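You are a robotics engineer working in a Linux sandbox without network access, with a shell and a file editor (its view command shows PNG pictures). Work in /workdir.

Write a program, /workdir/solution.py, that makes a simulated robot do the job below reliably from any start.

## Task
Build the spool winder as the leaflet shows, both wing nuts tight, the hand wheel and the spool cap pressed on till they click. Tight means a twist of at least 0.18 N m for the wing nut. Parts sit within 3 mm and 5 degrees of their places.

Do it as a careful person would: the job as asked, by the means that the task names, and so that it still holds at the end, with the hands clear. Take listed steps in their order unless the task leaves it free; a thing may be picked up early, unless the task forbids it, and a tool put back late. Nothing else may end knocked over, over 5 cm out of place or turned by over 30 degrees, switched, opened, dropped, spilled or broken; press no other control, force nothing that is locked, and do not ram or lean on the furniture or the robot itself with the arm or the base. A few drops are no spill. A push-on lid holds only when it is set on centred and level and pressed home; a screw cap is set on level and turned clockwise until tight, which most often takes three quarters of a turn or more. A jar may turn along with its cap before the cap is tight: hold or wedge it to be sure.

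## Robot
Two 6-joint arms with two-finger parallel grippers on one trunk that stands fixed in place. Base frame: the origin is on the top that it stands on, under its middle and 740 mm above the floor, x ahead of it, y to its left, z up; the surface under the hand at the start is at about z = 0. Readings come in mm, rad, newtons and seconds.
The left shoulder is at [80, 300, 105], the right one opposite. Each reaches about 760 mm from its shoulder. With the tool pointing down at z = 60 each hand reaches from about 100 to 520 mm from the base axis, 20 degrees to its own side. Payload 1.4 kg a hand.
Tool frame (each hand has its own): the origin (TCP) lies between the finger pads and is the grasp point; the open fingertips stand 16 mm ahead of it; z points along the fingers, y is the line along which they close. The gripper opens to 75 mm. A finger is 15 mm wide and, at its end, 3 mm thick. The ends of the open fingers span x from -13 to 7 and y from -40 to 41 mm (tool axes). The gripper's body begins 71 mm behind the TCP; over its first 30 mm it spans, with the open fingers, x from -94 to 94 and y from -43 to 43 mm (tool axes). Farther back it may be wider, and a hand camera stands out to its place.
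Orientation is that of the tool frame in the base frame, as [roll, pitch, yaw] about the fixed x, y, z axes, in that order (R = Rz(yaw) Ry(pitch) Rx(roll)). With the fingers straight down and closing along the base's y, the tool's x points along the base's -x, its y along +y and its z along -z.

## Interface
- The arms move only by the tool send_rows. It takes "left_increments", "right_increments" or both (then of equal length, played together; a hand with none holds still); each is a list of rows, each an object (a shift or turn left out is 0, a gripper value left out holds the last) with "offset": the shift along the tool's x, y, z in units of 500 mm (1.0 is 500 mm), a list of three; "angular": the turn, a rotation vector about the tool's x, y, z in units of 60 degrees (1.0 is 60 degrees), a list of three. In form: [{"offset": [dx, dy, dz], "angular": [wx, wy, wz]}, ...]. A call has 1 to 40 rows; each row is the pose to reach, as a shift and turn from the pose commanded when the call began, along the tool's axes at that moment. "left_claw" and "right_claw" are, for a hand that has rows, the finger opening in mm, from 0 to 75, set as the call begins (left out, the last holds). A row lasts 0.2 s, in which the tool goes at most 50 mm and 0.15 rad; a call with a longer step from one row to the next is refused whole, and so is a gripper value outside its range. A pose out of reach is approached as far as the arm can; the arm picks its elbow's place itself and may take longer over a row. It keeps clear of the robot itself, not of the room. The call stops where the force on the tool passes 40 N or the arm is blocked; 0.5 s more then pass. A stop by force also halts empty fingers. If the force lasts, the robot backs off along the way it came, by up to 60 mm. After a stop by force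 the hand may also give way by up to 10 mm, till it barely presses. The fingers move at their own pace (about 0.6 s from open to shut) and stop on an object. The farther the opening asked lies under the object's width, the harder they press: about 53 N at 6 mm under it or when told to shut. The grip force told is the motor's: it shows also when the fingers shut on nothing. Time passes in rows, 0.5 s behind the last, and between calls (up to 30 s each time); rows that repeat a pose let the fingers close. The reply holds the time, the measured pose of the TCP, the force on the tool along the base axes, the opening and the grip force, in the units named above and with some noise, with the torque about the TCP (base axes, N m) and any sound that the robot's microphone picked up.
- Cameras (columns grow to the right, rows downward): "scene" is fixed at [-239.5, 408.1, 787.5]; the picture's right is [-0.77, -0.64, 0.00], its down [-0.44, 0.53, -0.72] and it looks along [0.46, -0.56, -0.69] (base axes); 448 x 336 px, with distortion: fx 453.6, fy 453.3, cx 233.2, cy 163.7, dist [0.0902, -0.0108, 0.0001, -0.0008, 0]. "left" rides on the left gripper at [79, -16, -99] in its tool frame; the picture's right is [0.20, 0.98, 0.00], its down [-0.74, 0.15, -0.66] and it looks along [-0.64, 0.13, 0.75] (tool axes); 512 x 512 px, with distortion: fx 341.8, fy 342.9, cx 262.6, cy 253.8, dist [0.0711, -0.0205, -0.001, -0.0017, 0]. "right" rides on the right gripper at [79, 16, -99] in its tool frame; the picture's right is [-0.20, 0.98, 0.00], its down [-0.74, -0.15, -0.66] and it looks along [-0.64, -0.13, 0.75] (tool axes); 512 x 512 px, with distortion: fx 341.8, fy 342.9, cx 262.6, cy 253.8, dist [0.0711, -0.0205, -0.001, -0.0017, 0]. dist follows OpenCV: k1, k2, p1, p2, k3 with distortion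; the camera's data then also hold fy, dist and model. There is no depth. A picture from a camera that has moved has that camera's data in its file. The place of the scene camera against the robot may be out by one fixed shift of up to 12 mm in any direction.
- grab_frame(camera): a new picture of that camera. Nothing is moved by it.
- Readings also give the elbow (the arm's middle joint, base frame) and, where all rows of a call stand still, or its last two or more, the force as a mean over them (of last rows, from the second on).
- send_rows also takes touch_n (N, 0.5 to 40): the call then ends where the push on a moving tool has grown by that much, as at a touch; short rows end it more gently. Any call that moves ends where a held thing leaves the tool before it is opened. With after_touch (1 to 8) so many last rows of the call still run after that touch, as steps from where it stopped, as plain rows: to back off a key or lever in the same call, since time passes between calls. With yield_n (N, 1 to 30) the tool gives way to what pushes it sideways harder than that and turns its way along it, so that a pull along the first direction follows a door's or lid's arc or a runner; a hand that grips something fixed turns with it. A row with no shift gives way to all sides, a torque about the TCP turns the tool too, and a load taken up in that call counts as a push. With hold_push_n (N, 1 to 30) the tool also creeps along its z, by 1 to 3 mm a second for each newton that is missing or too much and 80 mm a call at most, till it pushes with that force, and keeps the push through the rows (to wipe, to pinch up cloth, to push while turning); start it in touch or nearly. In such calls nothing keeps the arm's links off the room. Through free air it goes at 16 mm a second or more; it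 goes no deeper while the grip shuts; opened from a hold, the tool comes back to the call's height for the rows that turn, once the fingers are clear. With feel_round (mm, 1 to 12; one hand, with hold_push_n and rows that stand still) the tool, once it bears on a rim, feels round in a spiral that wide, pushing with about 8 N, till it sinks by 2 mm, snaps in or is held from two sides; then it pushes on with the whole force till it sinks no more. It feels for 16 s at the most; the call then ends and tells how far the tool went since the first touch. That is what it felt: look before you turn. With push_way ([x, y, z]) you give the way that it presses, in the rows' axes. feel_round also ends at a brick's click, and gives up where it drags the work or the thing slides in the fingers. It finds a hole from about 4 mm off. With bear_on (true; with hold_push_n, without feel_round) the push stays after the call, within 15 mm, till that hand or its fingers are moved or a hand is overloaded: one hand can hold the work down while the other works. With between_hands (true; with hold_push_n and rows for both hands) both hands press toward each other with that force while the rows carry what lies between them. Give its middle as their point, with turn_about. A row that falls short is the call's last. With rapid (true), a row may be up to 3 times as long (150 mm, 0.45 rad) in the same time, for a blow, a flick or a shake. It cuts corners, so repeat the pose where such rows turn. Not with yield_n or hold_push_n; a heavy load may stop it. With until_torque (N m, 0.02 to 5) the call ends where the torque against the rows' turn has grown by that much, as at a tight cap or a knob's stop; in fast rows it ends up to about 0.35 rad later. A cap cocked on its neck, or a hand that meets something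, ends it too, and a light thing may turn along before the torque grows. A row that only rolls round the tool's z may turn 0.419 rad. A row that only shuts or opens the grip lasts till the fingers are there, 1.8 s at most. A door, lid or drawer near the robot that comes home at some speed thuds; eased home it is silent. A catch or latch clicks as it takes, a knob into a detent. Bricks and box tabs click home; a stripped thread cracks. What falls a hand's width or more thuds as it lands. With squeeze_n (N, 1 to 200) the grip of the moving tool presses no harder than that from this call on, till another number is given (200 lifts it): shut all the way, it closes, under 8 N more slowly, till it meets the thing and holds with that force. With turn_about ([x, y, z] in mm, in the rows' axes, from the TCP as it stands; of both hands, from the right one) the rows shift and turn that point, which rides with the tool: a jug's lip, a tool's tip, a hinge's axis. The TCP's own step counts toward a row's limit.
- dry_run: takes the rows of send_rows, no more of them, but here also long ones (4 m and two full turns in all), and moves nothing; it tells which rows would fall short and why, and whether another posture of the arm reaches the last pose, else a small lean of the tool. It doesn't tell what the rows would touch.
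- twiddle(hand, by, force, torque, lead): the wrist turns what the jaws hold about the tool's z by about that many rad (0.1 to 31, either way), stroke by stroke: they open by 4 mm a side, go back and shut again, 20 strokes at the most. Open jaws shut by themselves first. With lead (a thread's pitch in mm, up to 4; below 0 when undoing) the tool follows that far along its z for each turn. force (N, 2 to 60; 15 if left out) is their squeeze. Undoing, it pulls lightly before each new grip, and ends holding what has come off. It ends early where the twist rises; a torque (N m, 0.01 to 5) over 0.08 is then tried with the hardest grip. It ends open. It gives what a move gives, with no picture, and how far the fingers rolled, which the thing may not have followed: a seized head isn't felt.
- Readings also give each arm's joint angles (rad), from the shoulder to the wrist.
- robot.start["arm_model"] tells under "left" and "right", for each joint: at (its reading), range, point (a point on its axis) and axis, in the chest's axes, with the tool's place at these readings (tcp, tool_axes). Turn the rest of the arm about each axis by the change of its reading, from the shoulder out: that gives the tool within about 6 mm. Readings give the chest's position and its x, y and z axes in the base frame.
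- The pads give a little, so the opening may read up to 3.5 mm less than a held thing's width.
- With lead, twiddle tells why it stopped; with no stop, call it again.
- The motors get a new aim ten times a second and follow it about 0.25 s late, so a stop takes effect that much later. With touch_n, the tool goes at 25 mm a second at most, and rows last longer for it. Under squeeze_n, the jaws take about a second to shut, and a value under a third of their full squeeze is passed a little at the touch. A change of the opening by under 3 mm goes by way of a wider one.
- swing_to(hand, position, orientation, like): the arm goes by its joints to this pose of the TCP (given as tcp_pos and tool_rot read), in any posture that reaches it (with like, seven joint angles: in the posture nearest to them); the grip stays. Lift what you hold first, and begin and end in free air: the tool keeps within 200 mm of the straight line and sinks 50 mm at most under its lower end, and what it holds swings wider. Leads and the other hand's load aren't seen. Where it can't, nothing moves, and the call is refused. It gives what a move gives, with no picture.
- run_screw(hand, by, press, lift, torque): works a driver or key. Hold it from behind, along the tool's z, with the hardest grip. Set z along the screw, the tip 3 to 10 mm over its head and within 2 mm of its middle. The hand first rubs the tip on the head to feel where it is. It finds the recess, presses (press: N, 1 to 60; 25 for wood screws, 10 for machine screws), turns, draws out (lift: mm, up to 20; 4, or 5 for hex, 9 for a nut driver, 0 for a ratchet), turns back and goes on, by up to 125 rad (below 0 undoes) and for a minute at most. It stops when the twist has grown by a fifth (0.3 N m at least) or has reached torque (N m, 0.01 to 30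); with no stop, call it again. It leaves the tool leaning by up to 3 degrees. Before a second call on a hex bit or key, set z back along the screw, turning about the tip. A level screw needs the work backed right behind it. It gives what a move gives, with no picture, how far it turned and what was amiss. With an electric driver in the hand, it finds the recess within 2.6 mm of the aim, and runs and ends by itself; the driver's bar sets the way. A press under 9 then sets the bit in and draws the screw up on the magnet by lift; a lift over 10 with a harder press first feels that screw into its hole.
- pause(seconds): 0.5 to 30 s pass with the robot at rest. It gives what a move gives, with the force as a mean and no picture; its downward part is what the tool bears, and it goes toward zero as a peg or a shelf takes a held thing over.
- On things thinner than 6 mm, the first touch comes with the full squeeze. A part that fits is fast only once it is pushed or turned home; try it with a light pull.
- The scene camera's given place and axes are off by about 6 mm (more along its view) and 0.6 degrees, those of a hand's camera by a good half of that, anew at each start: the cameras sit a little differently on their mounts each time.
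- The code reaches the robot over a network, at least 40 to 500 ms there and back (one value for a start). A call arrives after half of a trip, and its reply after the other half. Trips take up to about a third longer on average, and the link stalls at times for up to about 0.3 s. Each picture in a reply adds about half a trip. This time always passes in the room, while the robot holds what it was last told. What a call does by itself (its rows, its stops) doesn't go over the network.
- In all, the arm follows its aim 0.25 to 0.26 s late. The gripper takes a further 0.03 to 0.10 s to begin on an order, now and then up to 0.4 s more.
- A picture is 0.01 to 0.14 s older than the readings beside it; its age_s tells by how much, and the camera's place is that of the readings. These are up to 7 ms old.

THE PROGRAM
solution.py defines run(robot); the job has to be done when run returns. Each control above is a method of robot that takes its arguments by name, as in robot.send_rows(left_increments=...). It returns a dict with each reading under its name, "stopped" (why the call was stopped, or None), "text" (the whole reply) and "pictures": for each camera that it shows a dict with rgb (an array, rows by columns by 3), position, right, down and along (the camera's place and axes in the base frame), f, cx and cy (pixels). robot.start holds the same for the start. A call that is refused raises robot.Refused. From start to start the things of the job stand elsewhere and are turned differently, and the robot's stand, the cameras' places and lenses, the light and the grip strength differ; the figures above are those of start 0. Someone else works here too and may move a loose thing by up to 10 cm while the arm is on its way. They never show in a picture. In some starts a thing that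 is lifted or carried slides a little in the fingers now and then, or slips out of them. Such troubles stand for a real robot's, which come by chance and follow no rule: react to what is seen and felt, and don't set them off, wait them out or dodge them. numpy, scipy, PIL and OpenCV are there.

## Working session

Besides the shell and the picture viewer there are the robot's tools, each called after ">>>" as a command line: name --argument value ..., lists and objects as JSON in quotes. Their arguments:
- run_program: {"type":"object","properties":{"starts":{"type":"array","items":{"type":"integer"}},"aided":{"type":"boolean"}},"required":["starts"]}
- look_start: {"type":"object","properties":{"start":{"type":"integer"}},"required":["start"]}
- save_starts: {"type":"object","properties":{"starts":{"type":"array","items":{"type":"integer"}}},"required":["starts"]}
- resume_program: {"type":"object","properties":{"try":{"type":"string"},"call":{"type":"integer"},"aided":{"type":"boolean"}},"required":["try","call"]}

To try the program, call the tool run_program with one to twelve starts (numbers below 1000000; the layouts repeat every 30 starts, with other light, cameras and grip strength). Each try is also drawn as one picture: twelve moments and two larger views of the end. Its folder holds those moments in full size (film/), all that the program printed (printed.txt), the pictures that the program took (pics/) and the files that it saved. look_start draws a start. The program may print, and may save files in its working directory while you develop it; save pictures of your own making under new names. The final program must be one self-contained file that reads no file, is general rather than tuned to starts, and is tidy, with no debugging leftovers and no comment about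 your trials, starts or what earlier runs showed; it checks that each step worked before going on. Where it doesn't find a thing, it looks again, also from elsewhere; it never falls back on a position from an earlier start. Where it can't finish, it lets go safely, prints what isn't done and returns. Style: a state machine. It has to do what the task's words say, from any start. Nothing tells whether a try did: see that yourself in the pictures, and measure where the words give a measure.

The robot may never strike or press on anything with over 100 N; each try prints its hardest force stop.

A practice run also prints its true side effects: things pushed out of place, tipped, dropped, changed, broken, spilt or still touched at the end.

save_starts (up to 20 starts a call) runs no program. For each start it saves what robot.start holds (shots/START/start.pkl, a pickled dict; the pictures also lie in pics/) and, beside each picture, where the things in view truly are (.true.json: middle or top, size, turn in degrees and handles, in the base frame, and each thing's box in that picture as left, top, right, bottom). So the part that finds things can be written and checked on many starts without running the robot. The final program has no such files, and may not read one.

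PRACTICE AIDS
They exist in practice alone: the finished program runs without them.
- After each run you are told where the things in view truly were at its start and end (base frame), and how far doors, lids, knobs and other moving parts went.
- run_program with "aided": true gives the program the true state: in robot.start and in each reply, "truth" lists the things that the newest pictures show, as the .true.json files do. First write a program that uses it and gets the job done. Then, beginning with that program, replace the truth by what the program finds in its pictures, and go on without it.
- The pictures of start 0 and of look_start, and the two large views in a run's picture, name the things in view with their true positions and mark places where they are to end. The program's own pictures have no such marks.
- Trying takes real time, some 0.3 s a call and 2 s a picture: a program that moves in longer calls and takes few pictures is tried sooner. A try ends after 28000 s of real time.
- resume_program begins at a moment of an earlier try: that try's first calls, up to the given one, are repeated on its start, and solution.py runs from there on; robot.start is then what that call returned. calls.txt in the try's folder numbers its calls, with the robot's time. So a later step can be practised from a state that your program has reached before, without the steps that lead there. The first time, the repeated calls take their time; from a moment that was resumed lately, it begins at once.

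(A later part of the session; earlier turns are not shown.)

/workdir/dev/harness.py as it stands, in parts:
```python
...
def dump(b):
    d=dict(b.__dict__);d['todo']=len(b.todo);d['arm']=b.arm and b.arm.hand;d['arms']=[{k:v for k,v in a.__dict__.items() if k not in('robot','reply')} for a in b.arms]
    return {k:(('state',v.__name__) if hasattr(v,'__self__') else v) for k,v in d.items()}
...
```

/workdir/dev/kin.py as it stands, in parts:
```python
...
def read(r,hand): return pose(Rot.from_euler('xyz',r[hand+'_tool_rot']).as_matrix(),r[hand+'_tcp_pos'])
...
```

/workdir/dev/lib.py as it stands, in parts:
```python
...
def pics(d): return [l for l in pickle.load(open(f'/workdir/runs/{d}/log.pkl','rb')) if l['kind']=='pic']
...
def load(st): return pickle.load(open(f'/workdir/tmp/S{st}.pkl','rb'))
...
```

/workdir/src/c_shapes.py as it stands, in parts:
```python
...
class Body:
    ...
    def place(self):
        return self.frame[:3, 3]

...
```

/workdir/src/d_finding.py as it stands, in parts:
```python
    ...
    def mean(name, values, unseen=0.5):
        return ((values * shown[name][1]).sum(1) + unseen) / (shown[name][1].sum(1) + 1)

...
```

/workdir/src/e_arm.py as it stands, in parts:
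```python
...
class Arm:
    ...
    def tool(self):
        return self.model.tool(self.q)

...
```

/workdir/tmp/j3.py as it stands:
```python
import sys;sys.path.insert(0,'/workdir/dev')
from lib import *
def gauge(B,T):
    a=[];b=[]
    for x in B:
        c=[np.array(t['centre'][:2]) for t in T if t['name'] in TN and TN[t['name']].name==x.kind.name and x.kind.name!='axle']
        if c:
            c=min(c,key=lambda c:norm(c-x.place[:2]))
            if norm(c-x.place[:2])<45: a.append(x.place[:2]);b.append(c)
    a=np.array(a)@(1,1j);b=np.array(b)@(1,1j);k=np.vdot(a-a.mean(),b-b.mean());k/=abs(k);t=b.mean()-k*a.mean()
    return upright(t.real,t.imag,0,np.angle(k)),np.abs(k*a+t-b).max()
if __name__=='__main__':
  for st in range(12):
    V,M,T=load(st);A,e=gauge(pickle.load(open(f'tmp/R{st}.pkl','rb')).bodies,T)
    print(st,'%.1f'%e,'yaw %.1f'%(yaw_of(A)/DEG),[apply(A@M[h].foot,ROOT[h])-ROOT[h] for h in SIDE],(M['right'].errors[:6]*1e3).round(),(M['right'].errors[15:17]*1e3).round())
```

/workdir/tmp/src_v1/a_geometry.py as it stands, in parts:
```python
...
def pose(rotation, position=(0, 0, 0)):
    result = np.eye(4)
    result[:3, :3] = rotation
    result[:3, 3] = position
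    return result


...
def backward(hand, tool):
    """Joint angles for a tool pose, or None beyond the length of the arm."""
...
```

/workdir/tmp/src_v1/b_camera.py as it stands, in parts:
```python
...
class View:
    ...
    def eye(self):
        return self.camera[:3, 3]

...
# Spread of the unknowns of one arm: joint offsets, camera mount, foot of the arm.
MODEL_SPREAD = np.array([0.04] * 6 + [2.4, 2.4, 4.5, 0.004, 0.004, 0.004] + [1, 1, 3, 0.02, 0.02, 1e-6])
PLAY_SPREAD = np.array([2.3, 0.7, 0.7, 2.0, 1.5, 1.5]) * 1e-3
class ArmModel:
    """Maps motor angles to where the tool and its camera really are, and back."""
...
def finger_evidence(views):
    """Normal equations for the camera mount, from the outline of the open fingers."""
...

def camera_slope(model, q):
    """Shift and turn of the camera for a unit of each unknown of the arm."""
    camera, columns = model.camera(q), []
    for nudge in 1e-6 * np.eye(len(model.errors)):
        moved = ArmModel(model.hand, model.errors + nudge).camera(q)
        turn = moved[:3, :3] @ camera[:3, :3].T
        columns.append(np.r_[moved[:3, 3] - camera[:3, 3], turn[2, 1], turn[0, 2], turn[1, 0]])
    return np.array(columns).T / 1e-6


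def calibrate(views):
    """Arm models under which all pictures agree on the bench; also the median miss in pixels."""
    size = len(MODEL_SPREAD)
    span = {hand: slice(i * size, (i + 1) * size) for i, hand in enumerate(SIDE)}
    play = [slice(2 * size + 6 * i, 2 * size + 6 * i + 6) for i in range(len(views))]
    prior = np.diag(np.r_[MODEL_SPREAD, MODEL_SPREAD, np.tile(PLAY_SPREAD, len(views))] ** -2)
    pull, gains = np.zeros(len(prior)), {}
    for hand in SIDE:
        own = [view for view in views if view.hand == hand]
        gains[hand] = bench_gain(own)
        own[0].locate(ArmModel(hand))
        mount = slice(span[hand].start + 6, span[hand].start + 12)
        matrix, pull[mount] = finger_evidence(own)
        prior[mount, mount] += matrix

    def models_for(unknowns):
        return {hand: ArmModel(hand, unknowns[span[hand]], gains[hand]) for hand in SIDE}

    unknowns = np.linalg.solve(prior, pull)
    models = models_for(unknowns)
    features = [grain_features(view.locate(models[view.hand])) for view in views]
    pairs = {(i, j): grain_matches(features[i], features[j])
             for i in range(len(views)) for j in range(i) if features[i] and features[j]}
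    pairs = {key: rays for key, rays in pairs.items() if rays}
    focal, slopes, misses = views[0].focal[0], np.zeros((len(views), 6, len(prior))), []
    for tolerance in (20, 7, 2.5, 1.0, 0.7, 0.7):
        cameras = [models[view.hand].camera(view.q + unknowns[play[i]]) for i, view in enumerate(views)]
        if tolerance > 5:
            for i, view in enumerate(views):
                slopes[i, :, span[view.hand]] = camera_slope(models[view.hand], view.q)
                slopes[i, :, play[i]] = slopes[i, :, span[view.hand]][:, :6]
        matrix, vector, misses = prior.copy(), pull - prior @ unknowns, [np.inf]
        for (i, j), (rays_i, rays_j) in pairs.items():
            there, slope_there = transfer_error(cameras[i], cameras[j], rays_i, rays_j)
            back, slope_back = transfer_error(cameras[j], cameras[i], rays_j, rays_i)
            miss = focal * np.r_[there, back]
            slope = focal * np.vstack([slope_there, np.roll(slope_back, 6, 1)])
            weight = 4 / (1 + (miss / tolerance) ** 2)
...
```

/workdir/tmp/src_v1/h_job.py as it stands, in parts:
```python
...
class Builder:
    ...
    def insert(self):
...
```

```bash
cd /workdir && cat > tmp/j4.py <<'E'
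import sys;sys.path.insert(0,'/workdir/tmp')
from j3 import *
G=[]
for st in range(12):
    V,M,T=load(st);A,e=gauge(pickle.load(open(f'tmp/R{st}.pkl','rb')).bodies,T);G.append((A,M))
for x in (250,325,400,475):
    o=[]
    for y in (0,100,200,300,400):
        E=[]
        for A,M in G:
            for h in SIDE:
                P=pose(DOWN,(x,y*SIDE[h],60));q=backward(h,P)
                if q is not None: E.append((A@M[h].tool(q)-P)[:3,3])
        o.append(np.sqrt(np.mean(np.square(E),0)) if E else None)
    print(x,*o)
E
python tmp/j4.py; ls tmp/*.py | tr '\n' ' '; grep -l "calibrate(" tmp/*.py; cat tmp/f1.py
```

```text
250 [3.39 7.13 2.15] [2.36 5.83 1.04] [1.25 3.6  0.68] [0.63 1.44 0.86] [1.45 3.82 0.93]
325 [2.45 6.27 1.65] [1.6  4.84 0.69] [0.89 2.78 0.71] [0.58 1.1  0.95] [1.05 3.06 0.92]
400 [1.8  5.55 1.37] [1.1  4.1  0.53] [0.62 2.26 0.76] [0.47 0.92 1.01] [0.8  2.58 0.93]
475 None None [0.48 1.97 0.71] [0.4  0.98 0.94] [0.65 2.34 0.85]
tmp/am.py tmp/b1.py tmp/b2.py tmp/b3.py tmp/b4.py tmp/c1.py tmp/c2.py tmp/d1.py tmp/e1.py tmp/e2.py tmp/e3.py tmp/e4.py tmp/e5.py tmp/f1.py tmp/f2.py tmp/f3.py tmp/f4.py tmp/f5.py tmp/g1.py tmp/g2.py tmp/g3.py tmp/g4.py tmp/g5.py tmp/g6.py tmp/g7.py tmp/h1.py tmp/h2.py tmp/i1.py tmp/j1.py tmp/j2.py tmp/j3.py tmp/j4.py tmp/lay.py tmp/mos.py tmp/v1.py tmp/v2.py tmp/v3.py tmp/v4.py tmp/v5.py tmp/ws.py tmp/g1.py
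import sys; sys.path.insert(0,'dev')
from vis0 import *
L=pics('007_start6')
k=512/261.33
P=[(13,378,637),(16,1232,595),(18,118,893),(20,648,835),(21,914,884),(19,428,890),(20,652,895),(14,750,597),(32,618,1393),(35,1460,1415),(35,1370,1408),(38,640,1640),(37,410,1665),(44,625,1928),(44,672,1938),(43,438,1862),(43,394,1938),(46,1205,1930),(47,1440,1925),(29,1343,1105),(28,1105,1095),(42,50,1902),(41,1455,1675),(22,1240,800)]
ims=[]
for i,x,y in P:
    u=(x-(i%6)*261.33)*k;v=(y-(i//6)*261.33)*k
    r={13:70,20:110 if x==648 else 40,35:110 if x==1460 else 40,44:70 if x==625 else 35,43:75 if x==438 else 35,18:80,28:80,42:70,41:60}.get(i,50)
    M=np.array([[r/128,0,u-r],[0,r/128,v-r]])
    ims.append(cv2.warpAffine(L[i]['pic']['rgb'],M,(256,256),flags=cv2.INTER_CUBIC|cv2.WARP_INVERSE_MAP)[::-1,::-1])
save(tile(ims,6))
```

```bash
cd /workdir && cat tmp/g1.py; python - <<'E'
p='src/b_camera.py';s=open(p).read()
s=s.replace("[1, 1, 3, 0.02, 0.02, 1e-6])","[12, 3, 3, 0.02, 0.02, 1e-6])")
old=s[s.index("def camera_slope"):s.index("def calibrate")]
new='''def model_slope(model, place, q):
    """Shift and turn of a place on the arm for a unit of each unknown."""
    frame, columns = place(model, q), []
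    for nudge in 1e-6 * np.eye(len(model.errors)):
        moved = place(ArmModel(model.hand, model.errors + nudge), q)
        turn = moved[:3, :3] @ frame[:3, :3].T
        columns.append(np.r_[moved[:3, 3] - frame[:3, 3], turn[2, 1], turn[0, 2], turn[1, 0]])
    return np.array(columns).T / 1e-6


def home_evidence(hand):
    """Normal equations which say that straight ahead of its foot the tool is where it is read."""
    model, home = ArmModel(hand), pose(DOWN, ROOT[hand] + (330, 0, 100))
    q = backward(hand, home)
    slope = model_slope(model, ArmModel.tool, q)[:2]
    return slope.T @ slope, slope.T @ (home - model.tool(q))[:2, 3]


'''
s=s.replace(old,new).replace("camera_slope(models[view.hand], view.q)","model_slope(models[view.hand], ArmModel.camera, view.q)")
s=s.replace("""        mount = slice(span[hand].start + 6, span[hand].start + 12)
        matrix, pull[mount] = finger_evidence(own)
        prior[mount, mount] += matrix
""","""        mount = slice(span[hand].start + 6, span[hand].start + 12)
        for part, (matrix, vector) in ((mount, finger_evidence(own)), (span[hand], home_evidence(hand))):
            prior[part, part] += matrix
            pull[part] += vector
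""")
open(p,'w').write(s)
E
cat > tmp/g1.py <<'E'
import sys; sys.path.insert(0,'dev')
from lib import *
for st in map(int,sys.argv[1:]):
    L=pics(f'009_start{st}');V0,M0,T=load(st);V=[v for v in map(toview,L) if any(v.rgb is not None and (v.rgb==w.rgb).all() for w in V0)]
    M,miss=calibrate(V);print(st,len(V),round(miss,3),[M[h].errors[12:15] for h in M]);pickle.dump((V,M,T),open(f'tmp/S{st}.pkl','wb'))
E
(python tmp/g1.py 0 1 2 3 4 5 & python tmp/g1.py 6 7 8 9 10 11; wait)
```

```text
import sys; sys.path.insert(0,'dev')
from lib import *
for st in range(12):
    A=pics(f'009_start{st}');V=[toview(l) for l in A if l['tag']=='survey'];t=time.process_time()
    M,miss=calibrate(V);print(st,'%.1fs %.2f'%(time.process_time()-t,miss),*[np.round(M[h].errors*np.where(MODEL_SPREAD<.5,1e3,1),1)[:-1] for h in M],1/M['left'].gain,sep='\n   ')
    pickle.dump((V,M,truth(A)),open(f'tmp/S{st}.pkl','wb'))Traceback (most recent call last):
  File "/workdir/tmp/g1.py", line 4, in <module>
    L=pics(f'009_start{st}');V0,M0,T=load(st);V=[v for v in map(toview,L) if any(v.rgb is not None and (v.rgb==w.rgb).all() for w in V0)]
                                                                             ~~~^^^^^^^^^^^^^^^^^^^^^^^^^^^^^^^^^^^^^^^^^^^^^^^^^^^^^^^^
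  File "/workdir/tmp/g1.py", line 4, in <genexpr>
    L=pics(f'009_start{st}');V0,M0,T=load(st);V=[v for v in map(toview,L) if any(v.rgb is not None and (v.rgb==w.rgb).all() for w in V0)]
                                                                                                        ^^^^^^^^^^^^
ValueError: operands could not be broadcast together with shapes (336,448,3) (512,512,3) 
Traceback (most recent call last):
  File "/workdir/tmp/g1.py", line 4, in <module>
    L=pics(f'009_start{st}');V0,M0,T=load(st);V=[v for v in map(toview,L) if any(v.rgb is not None and (v.rgb==w.rgb).all() for w in V0)]
                                                                             ~~~^^^^^^^^^^^^^^^^^^^^^^^^^^^^^^^^^^^^^^^^^^^^^^^^^^^^^^^^
  File "/workdir/tmp/g1.py", line 4, in <genexpr>
    L=pics(f'009_start{st}');V0,M0,T=load(st);V=[v for v in map(toview,L) if any(v.rgb is not None and (v.rgb==w.rgb).all() for w in V0)]
                                                                                                        ^^^^^^^^^^^^
ValueError: operands could not be broadcast together with shapes (336,448,3) (512,512,3) 
```

```bash
cd /workdir && ls -la . src dev tmp | head -150 && wc -l src/*.py
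```

```text
.:
total 44
drwxr-xr-x  9 agent agent 4096 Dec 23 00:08 .
drwxr-xr-x 22 root  root  4096 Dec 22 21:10 ..
drwxr-xr-x  3 agent agent 4096 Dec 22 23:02 dev
drwxr-xr-x  2 agent agent 4096 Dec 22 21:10 pics
drwxr-xr-x 36 agent agent 4096 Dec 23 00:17 runs
drwxr-xr-x 32 agent agent 4096 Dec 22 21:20 shots
-rw-r--r--  1 agent agent 1002 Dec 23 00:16 solution.py
drwxr-xr-x  2 agent agent 4096 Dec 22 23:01 src
drwxr-xr-x  3 agent agent 4096 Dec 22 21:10 start0
drwxr-xr-x  3 agent agent 4096 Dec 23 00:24 tmp

dev:
total 44
drwxr-xr-x 3 agent agent 4096 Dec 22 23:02 .
drwxr-xr-x 9 agent agent 4096 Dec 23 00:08 ..
drwxr-xr-x 2 agent agent 4096 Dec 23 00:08 __pycache__
-rw-r--r-- 1 agent agent 3578 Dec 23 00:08 harness.py
-rw-r--r-- 1 agent agent 2181 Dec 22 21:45 kin.py
-rw-r--r-- 1 agent agent 2872 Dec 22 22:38 lib.py
-rw-r--r-- 1 agent agent 2042 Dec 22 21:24 mo.py
-rw-r--r-- 1 agent agent  960 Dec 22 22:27 plot.py
-rw-r--r-- 1 agent agent 3467 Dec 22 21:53 vis0.py
-rw-r--r-- 1 agent agent 4271 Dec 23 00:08 x1.py

src:
total 92
drwxr-xr-x 2 agent agent  4096 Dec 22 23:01 .
drwxr-xr-x 9 agent agent  4096 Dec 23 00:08 ..
-rw-r--r-- 1 agent agent  5786 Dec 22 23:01 a_geometry.py
-rw-r--r-- 1 agent agent 15160 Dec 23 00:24 b_camera.py
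-rw-r--r-- 1 agent agent 11362 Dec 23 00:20 c_shapes.py
-rw-r--r-- 1 agent agent  9801 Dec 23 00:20 d_finding.py
-rw-r--r-- 1 agent agent  5412 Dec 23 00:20 e_arm.py
-rw-r--r-- 1 agent agent  7275 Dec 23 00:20 f_room.py
-rw-r--r-- 1 agent agent  7026 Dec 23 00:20 g_plan.py
-rw-r--r-- 1 agent agent  9114 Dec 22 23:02 h_job.py

tmp:
total 597292
drwxr-xr-x 3 agent agent      4096 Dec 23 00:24 .
drwxr-xr-x 9 agent agent      4096 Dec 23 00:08 ..
-rw-r--r-- 1 agent agent      2066 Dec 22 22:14 AL.pkl
-rw-r--r-- 1 agent agent      7038 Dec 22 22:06 C0.pkl
-rw-r--r-- 1 agent agent      7038 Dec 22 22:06 C1.pkl
-rw-r--r-- 1 agent agent      7038 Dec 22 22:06 C10.pkl
-rw-r--r-- 1 agent agent      7038 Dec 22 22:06 C11.pkl
-rw-r--r-- 1 agent agent      7038 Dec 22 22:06 C2.pkl
-rw-r--r-- 1 agent agent      7038 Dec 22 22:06 C3.pkl
-rw-r--r-- 1 agent agent      7038 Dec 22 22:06 C4.pkl
-rw-r--r-- 1 agent agent      7038 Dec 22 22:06 C5.pkl
-rw-r--r-- 1 agent agent      7038 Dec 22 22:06 C6.pkl
-rw-r--r-- 1 agent agent      7038 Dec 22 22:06 C7.pkl
-rw-r--r-- 1 agent agent      7038 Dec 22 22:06 C8.pkl
-rw-r--r-- 1 agent agent      7038 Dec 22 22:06 C9.pkl
-rw-r--r-- 1 agent agent     10990 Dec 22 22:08 C_007.pkl
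-rw-r--r-- 1 agent agent      6043 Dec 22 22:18 D0.pkl
-rw-r--r-- 1 agent agent      6043 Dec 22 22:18 D1.pkl
-rw-r--r-- 1 agent agent      6043 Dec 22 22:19 D10.pkl
-rw-r--r-- 1 agent agent      6053 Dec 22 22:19 D11.pkl
-rw-r--r-- 1 agent agent      6053 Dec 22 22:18 D2.pkl
-rw-r--r-- 1 agent agent      6053 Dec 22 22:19 D3.pkl
-rw-r--r-- 1 agent agent      6053 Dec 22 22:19 D4.pkl
-rw-r--r-- 1 agent agent      6043 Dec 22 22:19 D5.pkl
-rw-r--r-- 1 agent agent      6053 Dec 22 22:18 D6.pkl
-rw-r--r-- 1 agent agent      6053 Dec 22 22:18 D7.pkl
-rw-r--r-- 1 agent agent      6043 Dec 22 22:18 D8.pkl
-rw-r--r-- 1 agent agent      6043 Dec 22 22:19 D9.pkl
-rw-r--r-- 1 agent agent      2910 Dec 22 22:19 F0.pkl
-rw-r--r-- 1 agent agent      2910 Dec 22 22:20 F10.pkl
-rw-r--r-- 1 agent agent      2910 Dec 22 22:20 F11.pkl
-rw-r--r-- 1 agent agent      2746 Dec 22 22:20 F2.pkl
-rw-r--r-- 1 agent agent      2910 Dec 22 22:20 F3.pkl
-rw-r--r-- 1 agent agent      2746 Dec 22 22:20 F5.pkl
-rw-r--r-- 1 agent agent      2910 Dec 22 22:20 F7.pkl
-rw-r--r-- 1 agent agent      2910 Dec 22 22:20 F8.pkl
-rw-r--r-- 1 agent agent      2910 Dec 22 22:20 F9.pkl
-rw-r--r-- 1 agent agent    171553 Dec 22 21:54 M0.pkl
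-rw-r--r-- 1 agent agent    147217 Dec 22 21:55 M1.pkl
-rw-r--r-- 1 agent agent    176337 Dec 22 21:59 M10.pkl
-rw-r--r-- 1 agent agent    170097 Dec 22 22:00 M11.pkl
-rw-r--r-- 1 agent agent    173905 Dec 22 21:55 M2.pkl
-rw-r--r-- 1 agent agent    168881 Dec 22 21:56 M3.pkl
-rw-r--r-- 1 agent agent    175105 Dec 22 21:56 M4.pkl
-rw-r--r-- 1 agent agent    184449 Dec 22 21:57 M5.pkl
-rw-r--r-- 1 agent agent    185569 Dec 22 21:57 M6.pkl
-rw-r--r-- 1 agent agent    177313 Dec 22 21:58 M7.pkl
-rw-r--r-- 1 agent agent    179922 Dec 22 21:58 M8.pkl
-rw-r--r-- 1 agent agent    159377 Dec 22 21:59 M9.pkl
-rw-r--r-- 1 agent agent    719031 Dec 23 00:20 R0.pkl
-rw-r--r-- 1 agent agent    719049 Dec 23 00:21 R1.pkl
-rw-r--r-- 1 agent agent    719046 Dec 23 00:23 R10.pkl
-rw-r--r-- 1 agent agent    719049 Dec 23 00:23 R11.pkl
-rw-r--r-- 1 agent agent    719046 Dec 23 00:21 R2.pkl
-rw-r--r-- 1 agent agent    719052 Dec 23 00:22 R3.pkl
-rw-r--r-- 1 agent agent    719052 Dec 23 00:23 R4.pkl
-rw-r--r-- 1 agent agent    719052 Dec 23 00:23 R5.pkl
-rw-r--r-- 1 agent agent    719028 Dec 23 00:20 R6.pkl
-rw-r--r-- 1 agent agent    719046 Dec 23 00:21 R7.pkl
-rw-r--r-- 1 agent agent    719046 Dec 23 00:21 R8.pkl
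-rw-r--r-- 1 agent agent    719046 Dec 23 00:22 R9.pkl
-rw-r--r-- 1 agent agent  31482656 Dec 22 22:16 S0.pkl
-rw-r--r-- 1 agent agent  31485462 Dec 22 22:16 S1.pkl
-rw-r--r-- 1 agent agent  31483430 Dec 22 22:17 S10.pkl
-rw-r--r-- 1 agent agent  31482905 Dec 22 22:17 S11.pkl
-rw-r--r-- 1 agent agent  31482336 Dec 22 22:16 S2.pkl
-rw-r--r-- 1 agent agent  31482924 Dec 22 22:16 S3.pkl
-rw-r--r-- 1 agent agent  31483070 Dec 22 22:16 S4.pkl
-rw-r--r-- 1 agent agent  31483595 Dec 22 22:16 S5.pkl
-rw-r--r-- 1 agent agent  31484256 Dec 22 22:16 S6.pkl
-rw-r--r-- 1 agent agent  31482177 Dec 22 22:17 S7.pkl
-rw-r--r-- 1 agent agent  31482797 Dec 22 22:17 S8.pkl
-rw-r--r-- 1 agent agent  31484490 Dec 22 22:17 S9.pkl
-rw-r--r-- 1 agent agent      4117 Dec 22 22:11 XX.pkl
-rw-r--r-- 1 agent agent    804376 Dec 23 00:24 a.png
-rw-r--r-- 1 agent agent    164144 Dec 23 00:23 a0.png
-rw-r--r-- 1 agent agent    170282 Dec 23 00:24 a6.png
-rw-r--r-- 1 agent agent       934 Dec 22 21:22 am.py
-rw-r--r-- 1 agent agent    479211 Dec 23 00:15 b.png
-rw-r--r-- 1 agent agent       692 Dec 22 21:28 b1.py
-rw-r--r-- 1 agent agent 108924885 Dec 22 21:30 b2.pkl
-rw-r--r-- 1 agent agent      2347 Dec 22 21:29 b2.py
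-rw-r--r-- 1 agent agent       742 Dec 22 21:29 b3.py
-rw-r--r-- 1 agent agent      1674 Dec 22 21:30 b4.py
-rw-r--r-- 1 agent agent       505 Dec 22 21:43 c1.py
-rw-r--r-- 1 agent agent       544 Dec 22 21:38 c2.py
-rw-r--r-- 1 agent agent      1369 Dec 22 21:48 d1.py
-rw-r--r-- 1 agent agent      2703 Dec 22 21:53 e1.py
-rw-r--r-- 1 agent agent      1915 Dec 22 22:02 e2.py
-rw-r--r-- 1 agent agent       337 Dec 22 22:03 e3.py
-rw-r--r-- 1 agent agent      2991 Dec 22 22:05 e4.py
-rw-r--r-- 1 agent agent      1186 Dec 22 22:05 e5.py
-rw-r--r-- 1 agent agent       827 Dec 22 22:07 f1.py
-rw-r--r-- 1 agent agent       991 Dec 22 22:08 f2.py
-rw-r--r-- 1 agent agent       907 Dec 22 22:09 f3.py
-rw-r--r-- 1 agent agent       482 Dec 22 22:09 f4.py
-rw-r--r-- 1 agent agent      2058 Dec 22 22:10 f5.py
-rw-r--r-- 1 agent agent  94382695 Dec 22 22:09 fing.pkl
-rw-r--r-- 1 agent agent       362 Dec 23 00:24 g1.py
-rw-r--r-- 1 agent agent      1514 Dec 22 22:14 g2.py
-rw-r--r-- 1 agent agent       861 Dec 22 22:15 g3.py
-rw-r--r-- 1 agent agent       447 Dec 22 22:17 g4.py
-rw-r--r-- 1 agent agent       991 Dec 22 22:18 g5.py
-rw-r--r-- 1 agent agent      1501 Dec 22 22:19 g6.py
-rw-r--r-- 1 agent agent      2585 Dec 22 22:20 g7.py
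-rw-r--r-- 1 agent agent       572 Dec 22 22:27 h1.py
-rw-r--r-- 1 agent agent      1022 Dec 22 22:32 h2.py
-rw-r--r-- 1 agent agent      2346 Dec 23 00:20 i1.py
  178 src/a_geometry.py
  298 src/b_camera.py
  228 src/c_shapes.py
  188 src/d_finding.py
  121 src/e_arm.py
  121 src/f_room.py
  156 src/g_plan.py
  179 src/h_job.py
 1469 total
```

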